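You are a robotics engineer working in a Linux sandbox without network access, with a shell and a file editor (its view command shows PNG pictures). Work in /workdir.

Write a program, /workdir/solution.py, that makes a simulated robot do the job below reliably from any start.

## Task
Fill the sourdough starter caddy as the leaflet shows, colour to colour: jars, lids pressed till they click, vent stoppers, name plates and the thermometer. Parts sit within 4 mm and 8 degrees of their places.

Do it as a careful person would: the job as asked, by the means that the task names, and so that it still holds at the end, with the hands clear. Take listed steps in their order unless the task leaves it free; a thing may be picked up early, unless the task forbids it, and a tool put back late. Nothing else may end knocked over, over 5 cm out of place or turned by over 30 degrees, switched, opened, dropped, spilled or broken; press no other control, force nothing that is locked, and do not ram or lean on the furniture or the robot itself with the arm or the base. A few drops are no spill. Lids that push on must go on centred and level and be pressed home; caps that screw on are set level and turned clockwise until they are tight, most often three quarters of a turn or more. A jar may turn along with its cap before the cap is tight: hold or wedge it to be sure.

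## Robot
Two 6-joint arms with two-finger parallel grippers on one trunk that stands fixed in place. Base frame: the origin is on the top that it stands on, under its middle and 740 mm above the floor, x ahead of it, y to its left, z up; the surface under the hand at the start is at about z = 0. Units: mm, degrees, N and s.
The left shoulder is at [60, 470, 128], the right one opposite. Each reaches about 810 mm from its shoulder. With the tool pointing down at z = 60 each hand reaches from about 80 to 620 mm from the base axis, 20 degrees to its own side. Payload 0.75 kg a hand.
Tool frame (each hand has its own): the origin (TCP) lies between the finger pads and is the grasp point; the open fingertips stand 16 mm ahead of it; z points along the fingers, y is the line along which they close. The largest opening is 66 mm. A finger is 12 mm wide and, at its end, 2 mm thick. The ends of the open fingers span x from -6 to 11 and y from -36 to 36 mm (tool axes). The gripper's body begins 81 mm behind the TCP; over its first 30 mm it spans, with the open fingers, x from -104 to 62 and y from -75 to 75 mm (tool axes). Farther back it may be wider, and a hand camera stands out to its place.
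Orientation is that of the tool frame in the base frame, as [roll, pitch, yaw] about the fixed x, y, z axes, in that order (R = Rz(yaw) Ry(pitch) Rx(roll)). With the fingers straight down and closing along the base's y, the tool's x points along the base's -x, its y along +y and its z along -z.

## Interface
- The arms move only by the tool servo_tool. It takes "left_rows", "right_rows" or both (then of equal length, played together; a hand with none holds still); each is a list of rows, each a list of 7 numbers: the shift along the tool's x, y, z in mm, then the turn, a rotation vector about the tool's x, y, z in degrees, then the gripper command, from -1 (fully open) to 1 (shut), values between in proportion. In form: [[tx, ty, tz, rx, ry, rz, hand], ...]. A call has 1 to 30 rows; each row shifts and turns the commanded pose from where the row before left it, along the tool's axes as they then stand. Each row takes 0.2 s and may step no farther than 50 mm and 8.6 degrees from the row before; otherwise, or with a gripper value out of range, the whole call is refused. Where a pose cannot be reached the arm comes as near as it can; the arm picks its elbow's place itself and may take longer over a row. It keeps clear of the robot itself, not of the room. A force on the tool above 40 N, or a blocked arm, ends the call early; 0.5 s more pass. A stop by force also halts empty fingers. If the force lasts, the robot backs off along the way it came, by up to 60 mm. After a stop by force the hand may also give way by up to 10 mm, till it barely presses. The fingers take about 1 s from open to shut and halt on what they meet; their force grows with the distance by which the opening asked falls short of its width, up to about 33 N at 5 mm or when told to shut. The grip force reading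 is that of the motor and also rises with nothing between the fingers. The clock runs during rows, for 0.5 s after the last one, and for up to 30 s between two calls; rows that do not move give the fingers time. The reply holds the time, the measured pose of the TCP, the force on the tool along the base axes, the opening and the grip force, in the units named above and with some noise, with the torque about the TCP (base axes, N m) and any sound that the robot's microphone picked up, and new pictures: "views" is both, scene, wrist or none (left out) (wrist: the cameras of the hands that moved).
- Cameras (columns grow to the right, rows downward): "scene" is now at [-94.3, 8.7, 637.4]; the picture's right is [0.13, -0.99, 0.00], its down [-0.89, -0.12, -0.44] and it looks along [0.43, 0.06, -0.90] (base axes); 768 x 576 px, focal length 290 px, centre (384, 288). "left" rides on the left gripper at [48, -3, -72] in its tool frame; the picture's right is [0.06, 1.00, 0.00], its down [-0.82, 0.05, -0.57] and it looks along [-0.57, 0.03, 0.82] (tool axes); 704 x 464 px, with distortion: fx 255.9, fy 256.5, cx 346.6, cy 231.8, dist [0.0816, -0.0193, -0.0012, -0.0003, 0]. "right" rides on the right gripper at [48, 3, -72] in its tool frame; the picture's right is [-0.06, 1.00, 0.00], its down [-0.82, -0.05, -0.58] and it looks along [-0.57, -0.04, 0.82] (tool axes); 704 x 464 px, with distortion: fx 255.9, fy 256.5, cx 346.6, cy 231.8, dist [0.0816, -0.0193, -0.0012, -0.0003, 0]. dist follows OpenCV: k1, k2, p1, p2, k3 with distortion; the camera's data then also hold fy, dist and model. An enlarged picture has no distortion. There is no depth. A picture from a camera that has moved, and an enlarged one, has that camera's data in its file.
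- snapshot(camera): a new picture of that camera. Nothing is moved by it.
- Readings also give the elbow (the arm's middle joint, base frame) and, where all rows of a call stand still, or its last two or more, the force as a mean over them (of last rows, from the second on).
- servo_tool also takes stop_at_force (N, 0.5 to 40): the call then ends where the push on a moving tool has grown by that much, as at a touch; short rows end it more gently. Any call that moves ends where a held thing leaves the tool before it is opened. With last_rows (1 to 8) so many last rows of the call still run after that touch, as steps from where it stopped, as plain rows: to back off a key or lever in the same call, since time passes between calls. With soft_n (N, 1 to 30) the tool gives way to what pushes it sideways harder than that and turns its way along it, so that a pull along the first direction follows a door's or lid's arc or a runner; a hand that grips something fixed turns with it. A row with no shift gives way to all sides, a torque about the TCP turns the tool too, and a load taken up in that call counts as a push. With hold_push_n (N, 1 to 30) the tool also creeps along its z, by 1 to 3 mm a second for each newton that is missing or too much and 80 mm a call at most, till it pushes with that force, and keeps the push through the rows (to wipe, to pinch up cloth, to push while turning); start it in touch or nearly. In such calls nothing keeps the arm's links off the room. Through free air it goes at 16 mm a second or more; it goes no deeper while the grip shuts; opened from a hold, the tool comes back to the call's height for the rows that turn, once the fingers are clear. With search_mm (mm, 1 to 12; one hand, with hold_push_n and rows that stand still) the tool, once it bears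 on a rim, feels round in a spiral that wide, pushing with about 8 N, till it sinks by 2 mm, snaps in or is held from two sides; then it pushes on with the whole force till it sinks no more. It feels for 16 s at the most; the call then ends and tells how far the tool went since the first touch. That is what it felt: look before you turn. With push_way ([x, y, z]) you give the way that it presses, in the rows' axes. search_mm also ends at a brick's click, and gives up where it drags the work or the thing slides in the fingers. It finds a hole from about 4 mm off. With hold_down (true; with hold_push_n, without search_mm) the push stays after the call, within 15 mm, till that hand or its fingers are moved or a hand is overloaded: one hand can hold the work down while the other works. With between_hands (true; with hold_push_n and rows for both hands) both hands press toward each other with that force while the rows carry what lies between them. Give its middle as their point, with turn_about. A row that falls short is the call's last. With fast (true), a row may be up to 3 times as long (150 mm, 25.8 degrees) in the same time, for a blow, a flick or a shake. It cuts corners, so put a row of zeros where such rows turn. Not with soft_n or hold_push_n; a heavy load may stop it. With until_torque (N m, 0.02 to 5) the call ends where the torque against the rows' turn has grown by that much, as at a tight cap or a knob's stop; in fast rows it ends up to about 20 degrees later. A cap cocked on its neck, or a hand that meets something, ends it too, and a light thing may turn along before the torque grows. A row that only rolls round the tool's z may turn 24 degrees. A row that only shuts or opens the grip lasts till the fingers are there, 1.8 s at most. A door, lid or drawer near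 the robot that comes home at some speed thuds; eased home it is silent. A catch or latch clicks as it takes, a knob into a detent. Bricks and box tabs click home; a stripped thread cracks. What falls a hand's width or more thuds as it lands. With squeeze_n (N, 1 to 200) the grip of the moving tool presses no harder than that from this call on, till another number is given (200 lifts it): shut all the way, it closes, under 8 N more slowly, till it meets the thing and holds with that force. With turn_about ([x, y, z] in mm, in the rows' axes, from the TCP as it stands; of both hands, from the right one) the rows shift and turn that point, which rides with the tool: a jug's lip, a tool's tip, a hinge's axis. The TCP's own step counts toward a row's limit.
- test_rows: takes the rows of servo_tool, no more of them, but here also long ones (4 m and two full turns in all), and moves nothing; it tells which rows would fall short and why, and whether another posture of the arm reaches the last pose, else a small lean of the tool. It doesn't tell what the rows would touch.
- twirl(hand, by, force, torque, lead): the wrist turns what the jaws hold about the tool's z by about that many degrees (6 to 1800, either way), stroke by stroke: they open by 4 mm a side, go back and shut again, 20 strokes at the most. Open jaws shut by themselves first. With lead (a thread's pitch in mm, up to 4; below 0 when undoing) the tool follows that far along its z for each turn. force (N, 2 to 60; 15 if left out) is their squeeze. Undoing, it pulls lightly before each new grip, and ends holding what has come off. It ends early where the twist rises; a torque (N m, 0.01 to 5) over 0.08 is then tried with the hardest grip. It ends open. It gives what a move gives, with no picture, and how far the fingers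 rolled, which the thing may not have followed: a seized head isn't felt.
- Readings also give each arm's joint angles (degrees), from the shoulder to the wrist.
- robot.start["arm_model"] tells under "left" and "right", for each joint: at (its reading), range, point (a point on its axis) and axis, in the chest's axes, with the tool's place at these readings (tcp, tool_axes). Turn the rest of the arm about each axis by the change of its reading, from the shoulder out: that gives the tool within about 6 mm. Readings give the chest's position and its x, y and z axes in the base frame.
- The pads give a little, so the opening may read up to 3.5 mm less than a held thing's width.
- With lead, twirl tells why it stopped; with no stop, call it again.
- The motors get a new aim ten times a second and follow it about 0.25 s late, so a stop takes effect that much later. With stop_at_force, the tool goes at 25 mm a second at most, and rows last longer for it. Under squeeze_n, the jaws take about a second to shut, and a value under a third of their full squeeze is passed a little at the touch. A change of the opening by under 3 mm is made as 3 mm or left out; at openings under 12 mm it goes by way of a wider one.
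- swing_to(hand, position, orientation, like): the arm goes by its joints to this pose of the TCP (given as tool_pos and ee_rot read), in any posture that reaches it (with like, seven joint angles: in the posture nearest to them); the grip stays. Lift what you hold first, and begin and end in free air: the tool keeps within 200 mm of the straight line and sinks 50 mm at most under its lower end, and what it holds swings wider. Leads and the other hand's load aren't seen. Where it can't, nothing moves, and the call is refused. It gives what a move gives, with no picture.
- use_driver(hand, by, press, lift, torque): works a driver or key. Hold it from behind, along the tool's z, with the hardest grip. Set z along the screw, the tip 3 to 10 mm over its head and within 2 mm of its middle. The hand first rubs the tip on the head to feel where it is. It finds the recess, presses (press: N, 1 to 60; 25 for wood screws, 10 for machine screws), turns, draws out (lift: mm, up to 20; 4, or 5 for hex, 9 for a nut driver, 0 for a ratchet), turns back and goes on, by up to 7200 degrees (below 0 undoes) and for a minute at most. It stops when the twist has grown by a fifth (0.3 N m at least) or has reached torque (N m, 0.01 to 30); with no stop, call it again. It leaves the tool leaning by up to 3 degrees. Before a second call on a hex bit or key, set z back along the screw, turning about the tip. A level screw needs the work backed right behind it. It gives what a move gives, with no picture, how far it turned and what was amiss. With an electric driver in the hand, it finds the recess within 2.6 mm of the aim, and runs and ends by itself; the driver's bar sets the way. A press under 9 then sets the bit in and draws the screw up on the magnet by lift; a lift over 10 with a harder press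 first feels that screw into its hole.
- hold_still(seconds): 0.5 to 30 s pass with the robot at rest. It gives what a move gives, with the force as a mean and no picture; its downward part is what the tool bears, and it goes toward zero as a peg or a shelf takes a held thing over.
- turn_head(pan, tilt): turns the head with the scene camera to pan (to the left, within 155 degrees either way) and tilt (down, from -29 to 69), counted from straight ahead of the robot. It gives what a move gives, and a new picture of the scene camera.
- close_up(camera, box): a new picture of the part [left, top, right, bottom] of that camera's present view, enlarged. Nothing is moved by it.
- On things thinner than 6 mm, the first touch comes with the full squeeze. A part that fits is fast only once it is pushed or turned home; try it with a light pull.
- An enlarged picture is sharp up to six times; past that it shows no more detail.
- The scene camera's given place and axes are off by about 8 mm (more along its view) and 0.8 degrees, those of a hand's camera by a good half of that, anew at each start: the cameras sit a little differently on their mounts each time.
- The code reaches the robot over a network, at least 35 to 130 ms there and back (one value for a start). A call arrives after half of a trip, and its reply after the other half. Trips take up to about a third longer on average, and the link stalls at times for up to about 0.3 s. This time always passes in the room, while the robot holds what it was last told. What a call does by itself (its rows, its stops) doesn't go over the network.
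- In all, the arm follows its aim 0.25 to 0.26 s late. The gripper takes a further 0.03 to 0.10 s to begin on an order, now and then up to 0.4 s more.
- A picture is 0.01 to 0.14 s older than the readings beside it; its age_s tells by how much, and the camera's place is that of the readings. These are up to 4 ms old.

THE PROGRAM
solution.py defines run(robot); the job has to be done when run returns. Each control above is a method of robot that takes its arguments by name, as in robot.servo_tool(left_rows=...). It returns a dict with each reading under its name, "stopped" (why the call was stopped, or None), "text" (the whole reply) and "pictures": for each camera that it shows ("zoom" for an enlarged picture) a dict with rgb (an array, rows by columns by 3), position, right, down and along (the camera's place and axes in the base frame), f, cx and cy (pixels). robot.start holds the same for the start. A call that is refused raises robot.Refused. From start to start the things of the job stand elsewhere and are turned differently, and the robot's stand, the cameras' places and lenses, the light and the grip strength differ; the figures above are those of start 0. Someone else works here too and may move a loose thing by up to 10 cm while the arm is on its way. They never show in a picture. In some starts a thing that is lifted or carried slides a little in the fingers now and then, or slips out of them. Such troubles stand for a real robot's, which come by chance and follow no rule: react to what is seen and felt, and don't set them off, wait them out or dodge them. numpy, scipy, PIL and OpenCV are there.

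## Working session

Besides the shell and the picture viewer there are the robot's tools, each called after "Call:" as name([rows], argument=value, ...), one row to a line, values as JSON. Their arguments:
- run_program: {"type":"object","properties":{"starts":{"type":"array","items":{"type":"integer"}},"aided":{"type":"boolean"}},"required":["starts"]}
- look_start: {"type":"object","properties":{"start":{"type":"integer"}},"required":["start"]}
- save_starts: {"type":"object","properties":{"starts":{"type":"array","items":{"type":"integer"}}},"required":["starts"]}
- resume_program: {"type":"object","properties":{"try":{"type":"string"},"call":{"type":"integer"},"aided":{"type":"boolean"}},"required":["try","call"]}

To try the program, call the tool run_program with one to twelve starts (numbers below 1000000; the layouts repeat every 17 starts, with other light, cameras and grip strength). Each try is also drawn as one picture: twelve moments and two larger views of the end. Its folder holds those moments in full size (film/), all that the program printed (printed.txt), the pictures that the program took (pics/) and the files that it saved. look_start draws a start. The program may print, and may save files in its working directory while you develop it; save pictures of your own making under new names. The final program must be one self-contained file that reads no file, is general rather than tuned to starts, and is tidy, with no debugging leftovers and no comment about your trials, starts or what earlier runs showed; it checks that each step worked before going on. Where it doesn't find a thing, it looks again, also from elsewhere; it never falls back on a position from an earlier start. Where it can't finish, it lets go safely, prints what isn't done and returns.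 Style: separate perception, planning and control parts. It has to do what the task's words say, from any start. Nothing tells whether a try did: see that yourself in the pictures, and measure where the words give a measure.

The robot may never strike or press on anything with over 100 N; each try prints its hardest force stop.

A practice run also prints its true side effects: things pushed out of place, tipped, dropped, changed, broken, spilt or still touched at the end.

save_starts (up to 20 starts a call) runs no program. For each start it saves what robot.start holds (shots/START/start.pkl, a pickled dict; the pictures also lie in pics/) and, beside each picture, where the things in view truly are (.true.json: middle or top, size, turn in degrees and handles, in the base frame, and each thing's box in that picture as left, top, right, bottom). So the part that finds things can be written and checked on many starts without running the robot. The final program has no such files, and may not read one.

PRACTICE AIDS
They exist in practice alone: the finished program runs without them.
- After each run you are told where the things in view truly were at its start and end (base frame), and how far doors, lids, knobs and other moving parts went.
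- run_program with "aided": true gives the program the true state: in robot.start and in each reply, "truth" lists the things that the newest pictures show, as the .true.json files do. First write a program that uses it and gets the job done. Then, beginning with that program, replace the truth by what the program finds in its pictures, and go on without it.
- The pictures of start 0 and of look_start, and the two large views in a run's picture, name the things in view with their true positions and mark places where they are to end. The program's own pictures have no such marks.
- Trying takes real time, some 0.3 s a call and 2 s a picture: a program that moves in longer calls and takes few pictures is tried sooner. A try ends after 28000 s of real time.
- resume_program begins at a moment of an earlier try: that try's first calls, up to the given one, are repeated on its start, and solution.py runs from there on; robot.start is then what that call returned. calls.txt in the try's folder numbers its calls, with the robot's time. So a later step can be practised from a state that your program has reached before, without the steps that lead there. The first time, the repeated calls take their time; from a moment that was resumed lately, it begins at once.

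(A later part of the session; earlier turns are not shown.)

```bash
cd /workdir; cat src/80_job.py; cat src/14_things.py
```

```text
# ======================================================================================
# The job
# ======================================================================================

class Job:
    ATTEMPTS = 12       # for each part

    def __init__(self, robot):
        self.link = Link(robot)
        self.head = Head(self.link)
        self.bench = Bench()
        self.hands = {side: Hand(Arm(self.link, side), self.bench) for side in SHOULDER}
        self.setbacks = []
        self.attempts = {part: 0 for part in self.bench.parts}

    def park(self, but=None):
        for hand in self.hands.values():
            if hand is not but:
                hand.park()

    def find_furniture(self, view):
        """Finds the table and the boards, and levels the scene camera by them."""
        mats = find_mats(view, find_table(view))
        change = levelling(view, mats)
        self.head.mount = self.head.mount @ inverse(view.pose) @ change @ view.pose
        view.pose = change @ view.pose
        self.bench.table = find_table(view)
        self.bench.mats = [levelled(change @ mat.pose) for mat in mats]
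        self.bench.caddy = levelled(find_caddy(view, self.bench.table).pose)

    def prepare(self):
        bench = self.bench
        for side, hand in self.hands.items():
            hand.arm.swing(PARKED[side])
            hand.parked = True
        view = self.head.look()
        self.find_furniture(view)
        anchor(bench)  #dbg
        for other in itertools.chain([view], map(self.head.look, (20, -20))):
            bench.leaflet = find_leaflet(other, bench.table).pose
            bench.colour_order = read_colour_order(other, bench.leaflet)
            if bench.colour_order:
                break
        else:
            raise Trouble("the leaflet cannot be read")
        find_parts(view, bench)
        report(bench)  #dbg
        for hand in self.hands.values():
            hand.calibrate_camera()
            for _ in range(3):
                caddy, fitted = bench.caddy, hand.calibrate_arm()
                self.survey()
                if fitted and bench.caddy is caddy:
                    break
            else:
                raise Trouble(f"the {hand.arm.side} arm cannot be calibrated")

    def survey(self):
        """Brings the bench up to date with a view from the head."""
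        self.park()
        bench, view = self.bench, self.head.look()
        in_hand = [hand.part for hand in self.hands.values()]
        fit = refit([view.around(bench.caddy[:3, 3], 200)], caddy_outline, bench.caddy, [3, 3, 0.1, 0.01, 0.01, 2], bench.others())
        dbg('survey caddy', fit.support, fit.count, difference(fit.pose, bench.caddy))  #dbg
        if fit.support < 0.5 or not close_to(fit.pose, bench.caddy, 2.5, 1):
            bench.move_caddy(levelled(find_caddy(view, bench.table).pose))
        capped = [("jar", part.place) for part in bench.parts if part.kind == "lid" and part.place is not None]
        known = {part: part.pose for part in bench.parts
                 if part.pose is not None and part not in in_hand and (part.kind, part.place) not in capped}
        marks = {part: refit_part([view.around(pose[:3, 3], 90)], bench, part, pose, [3, 3, 1, 2, 2, 3]) for part, pose in known.items()}
        dbg('survey', ' '.join('%s%s %.2f/%.0f' % (part.kind[0], (part.colour or '')[:1], fit.support, fit.count) for part, fit in marks.items()))  #dbg
        for part, fit in marks.items():
            if fit.refuted or (fit.support < 0.5 and part.place is None):
                part.pose = None
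        find_parts(view, bench)
        for part, pose in known.items():
            if part.place is not None and part.pose is not None and close_to(aligned(part.kind, part.pose, pose), pose, 10, 12):
                part.pose = pose
            elif part.pose is not pose:
                part.place = None
        report(bench)  #dbg

    def search(self, part):
        """Looks for a part with the head turned either way, then with the hands' cameras."""
        self.survey()
        for pan in (25, -25):
            if part.pose is None:
                find_parts(self.head.look(pan), self.bench)
        for hand, (bearing, reach) in itertools.product(self.hands.values(), ((0, 380), (30, 420), (60, 340))):
            if part.pose is None:
                shoulder = SHOULDER[hand.arm.side]
                self.park(but=hand)
                hand.travel(hand.model.joints(frame(about(Z, -np.sign(shoulder[1]) * bearing), shoulder) @ frame(about(Y, 195), [reach, 0, 80])))
                hand.arm.set_grip(FULL_OPENING)
                find_parts(hand.arm.look(), self.bench)

    def open_places(self, part):
        """The places that are ready for a part."""
        if part.kind == "thermometer":
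            return [0]
        beneath = {"lid": "jar", "stopper": "lid"}.get(part.kind)
        filled = {(other.kind, other.place) for other in self.bench.parts}
        return [place for place, colour in enumerate(self.bench.colour_order)
                if part.colour in (colour, None) and (part.kind, place) not in filled and (not beneath or (beneath, place) in filled)]

    def next_task(self):
        """A part and its place; within a step the farthest to go comes first, a troublesome one last."""
        def urgency(task):
            part, place = task
            apart = 0 if part.pose is None else length((self.bench.seat(part.kind, place) - part.pose)[:2, 3])
            return -STEPS.index(part.kind), -(self.attempts[part] // 4), self.attempts[part] % 4 > 0, apart

        return max(((part, place) for part in self.bench.parts if part.place is None and self.attempts[part] < self.ATTEMPTS
                    for place in self.open_places(part)), key=urgency, default=None)

    def carry(self, part, place):
        """Brings a part to its place, or one leg nearer to it."""
        bench = self.bench
        if part.pose is None:
            self.search(part)
        if part.pose is None:
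            self.attempts[part] += 3
            raise Trouble(f"the {part} is nowhere to be seen")
        planner = Planner(bench, {side: hand.model for side, hand in self.hands.items()}, part)
        move = planner.next_move(bench.seat(part.kind, place), self.setbacks)
        if move is None:
            self.attempts[part] += 3
            raise Trouble(f"the {part} cannot be reached")
        hand = self.hands[move.side]
        self.park(but=hand)
        self.setbacks.append((move.side, move.take))
        if hand.take(part, move.take):
            self.setbacks.pop()
            self.deliver(hand, move.target, place)

    def deliver(self, hand, target, place):
        bench, part, heard = self.bench, hand.part, self.link.clicks
        for _ in range(3):
            pose = hand.bring(target)
            if not bench.is_on_caddy(pose):
                hand.set_down(pose)
                return
            try:
                seat = hand.insert(pose)
                break
            except CaddyMoved:
                on_caddy = inverse(bench.caddy) @ pose
                self.survey()
                target = bench.caddy @ on_caddy
        else:
            raise Trouble("the caddy cannot be made out")
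        hand.let_go(pose)
        if close_to(pose, bench.seat(part.kind, place), 1, 1):
            if part.kind == "lid" and self.link.clicks == heard:
                hand.press_home(seat)
            found = hand.inspect(part, seat)
            if found is None:
                part.place = place
                self.survey()
            elif self.link.clicks > heard or (part.kind != "lid" and close_to(found, aligned(part.kind, seat, found), 6, 7)):
                part.place = place
            else:
                part.pose = found

    def recover(self):
        """Frees the hands, gently, and sees what has changed."""
        for _ in range(5):
            try:
                for hand in self.hands.values():
                    if hand.part or not hand.parked:
                        hand.withdraw()
                self.survey()
                return
            except Trouble as trouble:
                print(f"While backing off: {trouble}")
                dbg('TROUBLE', trouble)  #dbg
        raise Trouble("the hands cannot be freed")

    def do(self):
        """Works through the steps, with a look at the whole bench after each."""
        self.prepare()
        while task := self.next_task():
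            self.attempts[task[0]] += 1
            if skip(task[0]): continue  #dbg
            dbg('TASK', *task)  #dbg
            try:
                self.carry(*task)
            except Trouble as trouble:
                print(f"{task[0]}: {trouble}")
                dbg('TROUBLE', trouble)  #dbg
                self.recover()
            following = self.next_task()
            if not following or following[0].kind != task[0].kind:
                self.survey()

    def unfinished(self):
        return [str(part) for part in self.bench.parts if part.place is None]


def run(robot):
    robot = Spy(robot)  #dbg
    job = Job(robot)
    try:
        job.do()
    except Trouble as trouble:
        print(f"Stopped: {trouble}")
    print("Not done: " + ", ".join(job.unfinished()) if job.unfinished() else "The caddy is filled.")
# ======================================================================================
# Models: the things of the job
# ======================================================================================

COLOURS = ("red", "yellow", "green", "blue")
STEPS = ("jar", "lid", "stopper", "plate", "thermometer")

# The caddy's frame lies on the table under its middle; x runs along the row, y to the tube.
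PLACE_X = (-120.0, -40.0, 40.0, 120.0)
BOARD = box(163, 67, 0, 24)
RING_Y, RING_TOP, RING_INNER, RING_OUTER = 8.0, 40.5, 26.8, 31.0
SLOT_Y, SLOT_TOP, SLOT_INNER, SLOT_OUTER = -50.0, 33.5, (26.75, 3.25), (30.5, 6.5)
TUBE_Y, TUBE_TOP, TUBE_INNER, TUBE_OUTER = 54.0, 64.0, 2.8, 6.8
TUBE_MOUTH = np.array([0, TUBE_Y, TUBE_TOP])

# A part's frame lies in its middle with z up; a plate's face looks along -y.
SHAPES = {
    "jar": [drum(26, -39, 24.2), drum(23.6, 24.2, 39)],
    "lid": [drum(27.5, -9, 4.1), drum(10, 4.1, 9)],
    "stopper": [cone(3.6, 4.8, -13, -9.2), drum(4.8, -9.2, -2), drum(9, -2, 11), cone(9, 7.5, 11, 13)],
    "plate": [box(26, 2.5, -18, 18)],
    "thermometer": [cone(1, 2.45, -59, -55), drum(2.45, -55, 47.5), drum(17, 47.5, 57.2), cone(17, 15.8, 57.2, 58.7)],
}
SUNK_UP_TO = {"jar": -20, "lid": -10, "stopper": -3, "plate": -4, "thermometer": -15}
LID_BORE = 24.5
JAR_BAND, VENT, DIAL_HUB = drum(26.05, -31, 5.8), drum(5.05, 0, 7.3), drum(1.4, 0, 58.7)
STEM_TIP, STEM, DIAL, _ = SHAPES["thermometer"]
STARTER_RADIUS, STARTER_LEVEL = 24.2, {"red": 12, "yellow": 19, "green": 15.5, "blue": 10.5}


def orientations(tilt, count, sweep=360):
    return list(about(Z, np.arange(count) * sweep / count) @ about(X, tilt))


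RESTING = {
    "jar": orientations(0, 1) + orientations(15, 6) + orientations(90, 20) + orientations(50, 12) + orientations(180, 1),
    "lid": orientations(0, 1) + orientations(20, 6) + orientations(90, 16) + orientations(180, 1),
    "stopper": orientations(0, 1) + orientations(85, 16) + orientations(180, 1),
    "plate": orientations(0, 18, 180) + orientations(90, 12, 180),
    "thermometer": orientations(82, 90),
}
SEAT = {"jar": (RING_Y, 63), "lid": (RING_Y, 100), "stopper": (RING_Y, 111),
        "plate": (SLOT_Y, 42), "thermometer": (TUBE_Y, 83)}

# The two parts boards; x points away from the end with the holders.
MAT = box(149.6, 129.6, 0, 10)
PLATE_HOLDERS = [box(7, 32, 10, 19, x, y) for x in (-125, -70) for y in (-52, 48)]
SOCKETS = [drum(10, 10, 21, -85, y) for y in (-85, -28, 28, 85)] + [drum(8, 10, 52, -40, -115)]

# The leaflet's frame lies in the middle of its foot; its face looks along -x.
LEAFLET, LEAFLET_LEAN = box(2, 210, 0, 297, 2), 27


def aligned(kind, pose, like):
    """Of the poses in which a part looks the same, the one that is turned most like another."""
    if kind == "plate":
        rotations = pose[:3, :3] @ turn(180 * np.eye(4)[:, 1:])
        return frame(max(rotations, key=lambda rotation: np.trace(rotation.T @ like[:3, :3])), pose[:3, 3])
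    return frame(turn_between(like[:3, 2], pose[:3, 2]) @ like[:3, :3], pose[:3, 3])


@dataclass(eq=False)
class Part:
    kind: str
    colour: str = None
    pose: np.ndarray = None     # None while it is not known where the part is
    place: int = None           # its place in the caddy, once it sits there

    def __str__(self):
        return f"{self.colour} {self.kind}" if self.colour else self.kind

    def solids(self):
        return [] if self.pose is None else [solid.at(self.pose) for solid in SHAPES[self.kind]]


class Bench:
    """What is known of the table and of everything on it."""

    def __init__(self):
        self.table = self.caddy = self.leaflet = self.colour_order = None
        self.mats = []
        self.parts = [Part(kind, colour) for kind in ("jar", "lid", "plate") for colour in COLOURS]
        self.parts += [Part("stopper") for _ in COLOURS] + [Part("thermometer")]

    def slabs(self):
        return [MAT.at(mat) for mat in self.mats] + [BOARD.at(self.caddy)]

    def mat_rims(self):
        rims = [box(MAT.a, 1, 0, MAT.high, 0, y) for y in (-MAT.b, MAT.b)]
        rims += [box(1, MAT.b, 0, MAT.high, x, 0) for x in (-MAT.a, MAT.a)]
        return [rim.at(mat) for rim in rims for mat in self.mats]

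    def fittings(self):
        """Holders, sockets, rings, slots and tubes."""
        steel = [drum(TUBE_OUTER, 0, TUBE_TOP, 0, TUBE_Y)]
        for x in PLACE_X:
            steel += [drum(RING_OUTER, 0, RING_TOP, x, RING_Y), box(*SLOT_OUTER, 0, SLOT_TOP, x, SLOT_Y)]
        groups = zip([self.caddy] + self.mats, (steel, PLATE_HOLDERS, SOCKETS))
        return [solid.at(pose) for pose, solids in groups for solid in solids]

    def others(self, part=None):
        return [solid for other in self.parts if other is not part for solid in other.solids()]

    def floor(self, points):
        """The height of the table, mat or caddy under points."""
        points = np.asarray(points) * [1, 1, 0] + Z
        return np.max([slab.high * (slab.distance(points) < 0) for slab in self.slabs()], 0)

    def is_on_caddy(self, pose):
        return pose is not None and self.floor(pose[:3, 3]) == BOARD.high

    def move_caddy(self, pose):
        for part in self.parts:
            if self.is_on_caddy(part.pose):
                part.pose = pose @ inverse(self.caddy) @ part.pose
        self.caddy = pose

    def slots(self):
        return [self.seat("plate", place) for place in range(len(PLACE_X))]

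    def homes(self, kind):
        """The poses in which holders keep this kind of part standing."""
        if kind != "plate":
            return []
        return self.slots() + [self.mats[0] @ holder.pose @ frame(about(Z, -90), 28 * Z) for holder in PLATE_HOLDERS]

    def seat(self, kind, place):
        x = 0 if kind == "thermometer" else PLACE_X[place]
        return self.caddy @ shift([x, *SEAT[kind]])
```

```bash
cd /workdir; cat src/40_plan.py; cat src/12_robot.py
```

```text
# ======================================================================================
# Planning: grips, places to regrip, and ways through the air
# ======================================================================================

@dataclass
class Handling:
    """How a kind of part is held and put in its place."""
    width: float        # between the fingers
    height: float       # of the grip on the part's axis
    depth: float        # of that point behind the fingers' ends
    hover: float        # from where the hand comes straight down on it, or with it
    travel: float       # from the rim of its place down to its seat
    touch: float        # the force by which it is known to have come to rest
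    lean_cost: float    # of putting it in with a hand that leans by 30 degrees


HANDLING = {
    "jar": Handling(52, 12, 13, 70, 16.5, 12, 2.0),
    "lid": Handling(55, -2, 4.5, 50, 11, 8, 4.0),
    "stopper": Handling(18, 6.5, 5.5, 50, 11, 8, 1.5),
    "plate": Handling(52, 7, 9, 55, 9.5, 7, 0.7),
    "thermometer": Handling(34, 53, 9, 65, 40, 6, 0.1),
}
# How a part can be set down on the way: its tilt, the number of headings, the cost of the risk.
LAYOVERS = {
    "jar": [(0, 1, 0), (90, 8, 2)],
    "lid": [(0, 1, 0), (90, 4, 8)],
    "stopper": [(0, 1, 2), (90, 8, 3)],
    "plate": [(0, 18, 5)],
    "thermometer": [(82, 8, 1)],
}
PARKED = {side: backward(side, frame(about(Y, 180), shoulder * [0, 0.915, 0] + [300, 0, 320]))
          for side, shoulder in SHOULDER.items()}
LOWEST_JOINTS = np.array([-170, -95, 30, -140, 15, -166])
HIGHEST_JOINTS = np.array([170, 66, 170, 140, 119, 166])
GRIP_ANGLES = sorted({way * angle for way in (1, -1) for angle in (0, 8, 16, 24, 32, 40, 48, 56, 64, 72, 80, 90, 105, 120, 135)})
REGRIP_COST = 6.0
LID_PRESS = 33.0


@dataclass
class Move:
    """One hand takes a part at a tool pose, to set it down at a pose of the part."""
    side: str
    take: np.ndarray
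    target: np.ndarray


def openings(kind):
    """How wide the fingers are to take a part, and to leave it."""
    return min(HANDLING[kind].width + 16, FULL_OPENING), HANDLING[kind].width + 8


@functools.cache
def grips(kind):
    """Tool poses in the part's frame; those in one row hold the part alike."""
    headings = np.arange(90, 450, 180 if kind == "plate" else 15)
    rotations = about(Z, headings) @ about(Y, np.array(GRIP_ANGLES)[:, None] + 180)
    poses = frame(rotations, HANDLING[kind].height * Z) @ shift(HANDLING[kind].depth * Z - FINGERTIP)
    return poses.reshape(-1, 1, 4, 4) if kind == "plate" else poses


def centred(kind, held):
    """A part's pose in the tool frame, once the shutting fingers have lined it up."""
    if kind == "plate":
        rotation = turn_between(held[:3, 0], np.sign(held[1, 0]) * Y)
    else:
        rotation = turn_between(held[:3, 2], held[:3, 2] * [1, 0, 1])
    gripped = HANDLING[kind].height * Z
    return frame(rotation @ held[:3, :3], placed(held, gripped) * [1, 0, 1]) @ shift(-gripped)


def blindness(kind, held):
    """The cost of seating a part so held; the camera must see the thermometer's tip past the dial."""
    angle = np.degrees(np.arctan2(held[..., 0, 2], -held[..., 2, 2]))
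    return np.where((angle > 47) & (angle < 100), ((angle - 82) / 10) ** 2, np.inf) if kind == "thermometer" else 0


def lifted(tool, height):
    """A tool pose raised without closing in on what is between its fingers."""
    across = tool[..., :3, 1]
    return shift(height * unit(Z - across * across[..., 2:])) @ tool


def posture_cost(model, tools, hover):
    """Infinite where the arm cannot get to the poses and above them, high near its limits."""
    joints = model.joints(np.array([tools, lifted(tools, hover)]))
    room = np.minimum(joints - LOWEST_JOINTS, HIGHEST_JOINTS - joints).min(0)
    cost = (ramp(room, [10, 8, 25, 60, 15, 40], np.zeros(6)) ** 2 * [1, 1, 4, 2, 2, 0.5]).sum(-1)
    cost += (tools[..., 2, 1] / 0.25) ** 2 + 0.2 * (joints[0, ..., 5] / 180) ** 2
    return np.where((room > 0).all(-1) & (np.abs(tools[..., 2, 1]) < 0.6), cost, np.inf)


def gaps(solids, points, within=150):
    """The distance of points from the nearest of the solids that are near their middle."""
    flat = points.reshape(-1, 3)
    middle = (flat.min(0) + flat.max(0)) / 2
    reach = length(flat - middle).max() + within
    return functools.reduce(np.minimum, (solid.distance(points) for solid in solids if solid.distance(middle) < reach),
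                            np.full(points.shape[:-1], float(within)))


class Planner:
    """Plans for one part, or for an empty hand, among everything else on the bench."""

    def __init__(self, bench, models, part=None):
        self.bench, self.models, self.part = bench, models, part
        self.ground = [replace(bench.table, a=2000, b=2000)]
        self.ground += [replace(slab, a=slab.a + 4, b=slab.b + 4) for slab in bench.slabs()]
        self.things = bench.others(part) + bench.fittings() + ROBOT_BASE + [LEAFLET.at(bench.leaflet)]

    def crowding_cost(self, tools, opening):
        """Infinite where the hand would touch something on its way down, high where it is close."""
        balls = hand_balls(opening)
        points = placed(np.array([lifted(tools, height) for height in (0, 20, 50)]), balls[:, :3])
        to_things = (gaps(self.things, points, 60) - balls[:, 3]).min((0, 2))
        to_ground = gaps(self.ground, points[0], 60) - balls[:, 3]
        gap = np.minimum(to_things, to_ground[:, balls[:, 2] < -25].min(1) - 3)
        overhang = (self.bench.table.distance(points[0] * [1, 1, 0] - 15 * Z) + balls[:, 3]).max(1)
        cost = 5 * ramp(gap, 13, 0) ** 2 + ((overhang - 30).clip(0) / 25) ** 2
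        return np.where((gap > 0.5) & (to_ground.min(1) > 0.5), cost, np.inf)

    def free_spots(self):
        """Level spots with room around them, spread over the table."""
        spots = grid(range(100, 561, 20), range(-460, 461, 20), [0])
        floors = self.bench.floor(spots[:, None] + np.r_[spokes(12) * 25, spokes(16) * 45])
        spots[:, 2] = floors.max(1)
        room = gaps(self.things, spots + 12 * Z, 110) * (np.ptp(floors, axis=1) == 0) * (spots[:, 2] < BOARD.high)
        chosen = []
        for spot in spots[np.argsort(np.abs(spots[:, 1]) / 20 - room)][:(room > 55).sum()]:
            if all(length(spot - other) > 45 + abs(spot[1]) / 4 for other in chosen):
                chosen.append(spot)
        return chosen

    def layovers(self):
        """Poses in which the part can be set down to be taken anew, each with a cost of its own."""
        kind = self.part.kind
        for slot in self.bench.slots() if kind == "plate" else []:
            if gaps(self.bench.others(), slot[None, :3, 3]) > 10:
                yield from ((slot @ frame(about(Z, way)), 2) for way in (0, 180))
        for spot in self.free_spots():
            for tilt, count, cost in LAYOVERS[kind]:
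                for rotation in orientations(tilt, count):
                    pose = frame(rotation, spot - (surface(kind) @ rotation[2]).min() * Z)
                    points = placed(pose, surface(kind))
                    if gaps(self.things, points).min() > 25 and np.ptp(self.bench.floor(points)) == 0:
                        yield pose, cost + length(spot - self.part.pose[:3, 3]) / 1000

    def stances(self, tools, lean_cost=1.0):
        """For each hand, the cost of tool poses, things around aside."""
        leaning = lean_cost * (angle_between(tools[..., :3, 2], -Z) / 30) ** 2
        leaning += 3 * ramp(tools[..., 2, 0], -0.3, -0.8)      # the camera would look past the work
        return np.array([posture_cost(model, tools, HANDLING[self.part.kind].hover) + leaning for model in self.models.values()])

    def add_crowding(self, costs, tools, opening):
        possible = np.isfinite(costs).any(0)
        if possible.any():
            costs[:, possible] += self.crowding_cost(tools[possible], opening)

    def way_to_put(self, held, target):
        """For a part in the hand: the target, or failing that a layover, and the tool pose there."""
        kind = self.part.kind
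        spun = frame(about(Z, np.arange(0, 360, 360 if kind == "plate" else 10))) @ inverse(held)

        def best_at(pose, extra):
            costs = self.stances(pose @ spun)
            self.add_crowding(costs, pose @ spun, openings(kind)[1] - 2)
            return costs.min() + extra, pose, pose @ spun[costs.argmin()]

        best = (np.inf,) if target is None else best_at(target, blindness(kind, held) if self.bench.is_on_caddy(target) else 0)
        if np.isinf(best[0]):
            best = min(itertools.starmap(best_at, self.layovers()), key=lambda option: option[0], default=best)
        dbg('  put', best[0], best[-1] is not None and len(best) > 1 and best[1] is target)  #dbg
        return best[1:] if np.isfinite(best[0]) else None

    def spare_stance(self):
        """A tool pose with the fingertips just over a free spot."""
        spots = shift(np.array(self.free_spots()) + 24 * Z)
        tools = (spots[:, None] @ frame(orientations(180, 8))).reshape(-1, 4, 4)
        return tools[(self.stances(tools)[0] + self.crowding_cost(tools, FULL_OPENING)).argmin()]

    def next_move(self, seat, setbacks=()):
        """The first move of the cheapest way to the seat; tool poses that failed cost more."""
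        kind = self.part.kind
        poses, extras = [self.part.pose, seat], [np.inf, 0]
        costs = [self.stances(self.part.pose @ grips(kind)), self.stances(seat @ grips(kind), HANDLING[kind].lean_cost)]
        costs[1] += blindness(kind, inverse(grips(kind)))
        for pose, cost, opening in zip(poses, costs, openings(kind)):
            self.add_crowding(cost, pose @ grips(kind), opening)
            for side, tool in setbacks:
                apart = np.abs((pose @ grips(kind) - tool)[..., :3, :] * [40, 40, 40, 1]).max((-1, -2))
                cost[list(self.models).index(side)] += 1.5 * ramp(apart, 30, 10)
        checked, way = {0, 1}, self.cheapest_way(costs, extras)
        if way[0] > 2 * REGRIP_COST:
            for pose, extra in self.layovers():
                poses.append(pose)
                extras.append(extra)
                costs.append(self.stances(pose @ grips(kind)))
            way = self.cheapest_way(costs, extras)
        while unchecked := {stop for stop, _ in way[1]} - checked:
            for stop in unchecked:
                self.add_crowding(costs[stop], poses[stop] @ grips(kind), openings(kind)[0])
            checked |= unchecked
            way = self.cheapest_way(costs, extras)
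        dbg('plan', self.part, way[0], [(stop, poses[stop][:2, 3].round().tolist(), 'LR'[hold[0]], GRIP_ANGLES[hold[1] // (1 + (kind == 'plate'))]) for stop, hold in way[1]])  #dbg
        if not way[1]:
            return None
        stop, hold = way[1][0]
        return Move(list(self.models)[hold[0]], poses[0] @ grips(kind)[hold[1], costs[0][hold].argmin()], poses[stop])

    @staticmethod
    def cheapest_way(costs, extras):
        """The cost and the (stop, (hand, grip)) legs of the best way from stop 0 to stop 1."""
        holding = np.array([cost.min(-1).ravel() for cost in costs])
        remaining = np.where(np.arange(len(costs)) == 1, 0, np.inf)
        for _ in range(4):
            putting = holding + (remaining + extras)[:, None]
            taking = holding + putting.min(0)
            remaining = np.minimum(remaining, REGRIP_COST + taking.min(1))
        stop, legs = 0, []
        while stop != 1 and np.isfinite(remaining[0]):
            hold = taking[stop].argmin()
            stop = int(putting[:, hold].argmin())
            legs.append((stop, np.unravel_index(hold, costs[0].shape[:2])))
        return remaining[0], legs

    def clearances(self, side, joints, opening, load=None):
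        """How near the arm and its load (points in the tool frame) come to anything."""
        balls = hand_balls(opening)
        if load is not None:
            balls = np.r_[balls, np.c_[load, np.zeros(len(load))]]
        _, wrist, elbow = forward(side, joints)
        forearm = np.linspace(wrist, elbow, 6, axis=1)
        points = np.concatenate([placed(self.models[side].tool(joints), balls[:, :3]), forearm], 1)
        return (gaps(self.things + self.ground, points) - np.r_[balls[:, 3], [45] * 6]).min(1)

    def raised(self, side, joints, height):
        """The joints with the tool at a height, drawn in as far as the arm's reach demands."""
        model = self.models[side]
        tool = model.tool(joints)
        tool[2, 3] = max(height, tool[2, 3])
        while (joints := model.joints(tool))[2] < LOWEST_JOINTS[2]:
            tool[:3, 3] -= 4 * about(Z, joints[0])[:, 0]
        return joints.clip(LOWEST_JOINTS, HIGHEST_JOINTS)

    def route(self, side, start, goal, opening, load=None):
        """Joint waypoints of a low way that keeps its distance from everything, if there is one."""
        heights = self.models[side].tool(np.array([start, goal]))[:, 2, 3]
        best = (-10, None)
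        for detour, rise in itertools.product(range(4), (-np.inf, 0, 30, 60, 100, 140, 190)):
            up, down = ([end] + [np.r_[self.raised(side, end, low + share * (heights.max() + rise - low))[:5], end[5]]
                                 for share in (0.5, 1)] for end, low in zip((start, goal), heights))
            tucked = [np.r_[end[0], PARKED[side][1:5], end[5]] for end in (start, goal)]
            across = ([], [np.r_[down[-1][0], up[-1][1:]]], [np.r_[up[-1][0], down[-1][1:]]], tucked)[detour]
            waypoints = np.array(up + across + down[::-1])
            path = np.vstack([np.linspace(a, b, int(np.abs((b - a) / [2, 2, 3, 4, 4, 10]).max()) + 2)
                              for a, b in zip(waypoints, waypoints[1:])])
            free = self.clearances(side, path, opening, load)
            gone = np.r_[0, np.cumsum(length(np.diff(forward(side, path)[0][:, :3, 3], axis=0)))]
            needed = np.minimum(np.minimum(free[0] + gone / 6, free[-1] + (gone[-1] - gone) / 6) - 3, 22)
            best = max(best, ((free - needed).min(), waypoints[1:]), key=lambda option: option[0])
            if best[0] >= 0:
                break
        return best[1]


# ======================================================================================
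# Models: the robot
# ======================================================================================

SHOULDER = {"left": np.array([60, 470, 128.0]), "right": np.array([60, -470, 128.0])}
JOINT_SIGNS = {"left": np.array([-1, 1, 1, -1, 1, -1]), "right": np.ones(6)}
UPPER_ARM, UPPER_ARM_BEND, FOREARM, HAND_LENGTH = 305.85, 11.227, 300.0, 199.7
FULL_OPENING = 66.0
FINGERTIP = np.array([3.5, 0, 16.0])        # midway between the fingers' ends, tool frame
ROBOT_BASE = [drum(52, 0, 30), drum(32, 0, 500).at(frame(about(Y, -14)))] + [
    solid for x, y, _ in SHOULDER.values() for solid in (drum(120, 0, 22, x, y), drum(75, 0, 85, x, y), drum(50, 0, 160, x, y))]


def forward(side, joints):
    """Tool pose, wrist and elbow for waist, shoulder, elbow, forearm, pitch and roll angles."""
    q = np.moveaxis(np.asarray(joints, float), -1, 0)
    waist = about(Z, q[0])
    elbow = SHOULDER[side] + UPPER_ARM * (waist @ about(Y, q[1] + UPPER_ARM_BEND))[..., 2]
    forearm = waist @ about(Y, q[1] + q[2])
    wrist = elbow + FOREARM * forearm[..., 2]
    hand = forearm @ about(Z, q[3]) @ about(Y, q[4]) @ about(Z, q[5])
    return frame(hand, wrist + HAND_LENGTH * hand[..., 2]), wrist, elbow


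def backward(side, pose):
    """Joint angles for tool poses; the elbow comes out straight where they are too far."""
    reach = pose[..., :3, 3] - HAND_LENGTH * pose[..., :3, 2] - SHOULDER[side]
    cosine = (length(reach) ** 2 - UPPER_ARM ** 2 - FOREARM ** 2) / (2 * UPPER_ARM * FOREARM)
    bend = np.arccos(np.clip(cosine, -1, 1))
    lean = (np.arctan2(length(reach[..., :2]), reach[..., 2])
            - np.arctan2(FOREARM * np.sin(bend), UPPER_ARM + FOREARM * np.cos(bend)))
    forearm = about(Z, heading(reach)) @ about(Y, np.degrees(lean + bend))
    hand = np.swapaxes(forearm, -1, -2) @ pose[..., :3, :3]
    return np.stack([heading(reach),
                     np.degrees(lean) - UPPER_ARM_BEND,
                     np.degrees(bend) + UPPER_ARM_BEND,
                     heading(hand[..., 2]),
                     angle_between(hand[..., 2], Z),
                     np.degrees(np.arctan2(hand[..., 2, 1], -hand[..., 2, 0]))], -1)


def jacobian(side, joints, point=(0, 0, 0)):
    """How far a point of the tool moves for a degree at each joint."""
    spots = placed(forward(side, joints + np.r_[np.zeros((1, 6)), 1e-3 * np.eye(6)])[0], point)
    return (spots[1:] - spots[0]).T / 1e-3


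class ArmModel:
    """Where the tool and its camera truly are for the joint angles that the motors read."""

    SPREAD = np.array([1.5, 1, 1, 2, 2.5, 10, 10, 2, 2, 2, 2, 1, 1, 5])

    def __init__(self, side, camera):
        self.side = side
        self.nominal_camera = camera        # in the tool frame, as the robot reports it
        self.camera = camera
        self.errors = np.zeros(14)          # five joint offsets, base shift, tool shift and turn

    def tool(self, joints, errors=None):
        offsets, base, tool = self._split(self.errors if errors is None else errors)
        return base @ forward(self.side, joints + offsets)[0] @ tool

    def joints(self, pose):
        offsets, base, tool = self._split(self.errors)
        return backward(self.side, inverse(base) @ pose @ inverse(tool)) - offsets

    def slopes(self, joints, point):
        offsets, _, tool = self._split(self.errors)
        return jacobian(self.side, joints + offsets, placed(tool, point))

    def calibrate(self, sightings, landmark):
        """Fits the errors to (joints, landmark in the tool frame, its covariance) triples."""
        joints, seen, covariances = map(np.array, zip(*sightings))
        floor = np.diag([0.3] * 3 + [0.1] * 3) ** 2
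        weights = np.linalg.inv(np.linalg.cholesky(covariances + floor))

        def residuals(errors):
            misses = [weight @ difference(pose, landmark)
                      for weight, pose in zip(weights, self.tool(joints, errors) @ seen)]
            return np.r_[np.concatenate(misses), errors / self.SPREAD]

        self.errors = least_squares(residuals, self.errors, loss="soft_l1", f_scale=2).x
        return length((self.tool(joints) @ seen)[:, :3, 3] - landmark[:3, 3])

    @staticmethod
    def _split(errors):
        return np.r_[errors[:5], 0], shift(errors[5:8]), frame(turn(errors[11:]), errors[8:11])


def on_fingers(points, opening):
    """Points given as (x, outward from the inner face, z) on both fingers, in the tool frame."""
    points = np.asarray(points, float) + opening / 2 * Y
    return [points, points * [1, -1, 1]]


def finger_hulls(opening):
    """Corners of convex pieces that cover the fingers as the hand's camera sees them."""
    wedge = [(-1.2, 0, 16), (8.7, 0, 16), (-1.2, 2, 16), (8.7, 2, 16), (24.5, 0, -44),
             (20, 26.2, -40), (-31, 8, -64), (-17, 0, -64), (-17, 38, -64), (25, 37, -62)]
    root = [(x, out, z) for out in (0, 34)
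            for x, z in ((25, -45), (31, -52), (32.5, -58), (29, -62), (10, -62))]
    return on_fingers(wedge, opening) + on_fingers(root, opening)


def hand_balls(opening):
    """Balls (x, y, z, radius) in the tool frame that cover the hand, the fingers' ends first."""
    balls = []
    for back in (0, 7, 15, 24, 35, 48, 62, 78):
        thickness, xs = 2 + 0.43 * back, np.linspace(-1 - 0.36 * back, 9 + 0.26 * back, 3)
        balls += [(x, way * (opening / 2 + out), 16 - back, back / 20)
                  for x in xs for out in (0, thickness) for way in (1, -1)]
    balls += [(x, y, -101, 24) for x in (-14, 14) for y in (-54, -27, 0, 27, 54)]
    return np.array(balls + [(52, 0, -88, 28), (-85, 0, -106, 29), (-50, 0, -125, 26), (0, 0, -140, 42)])
```

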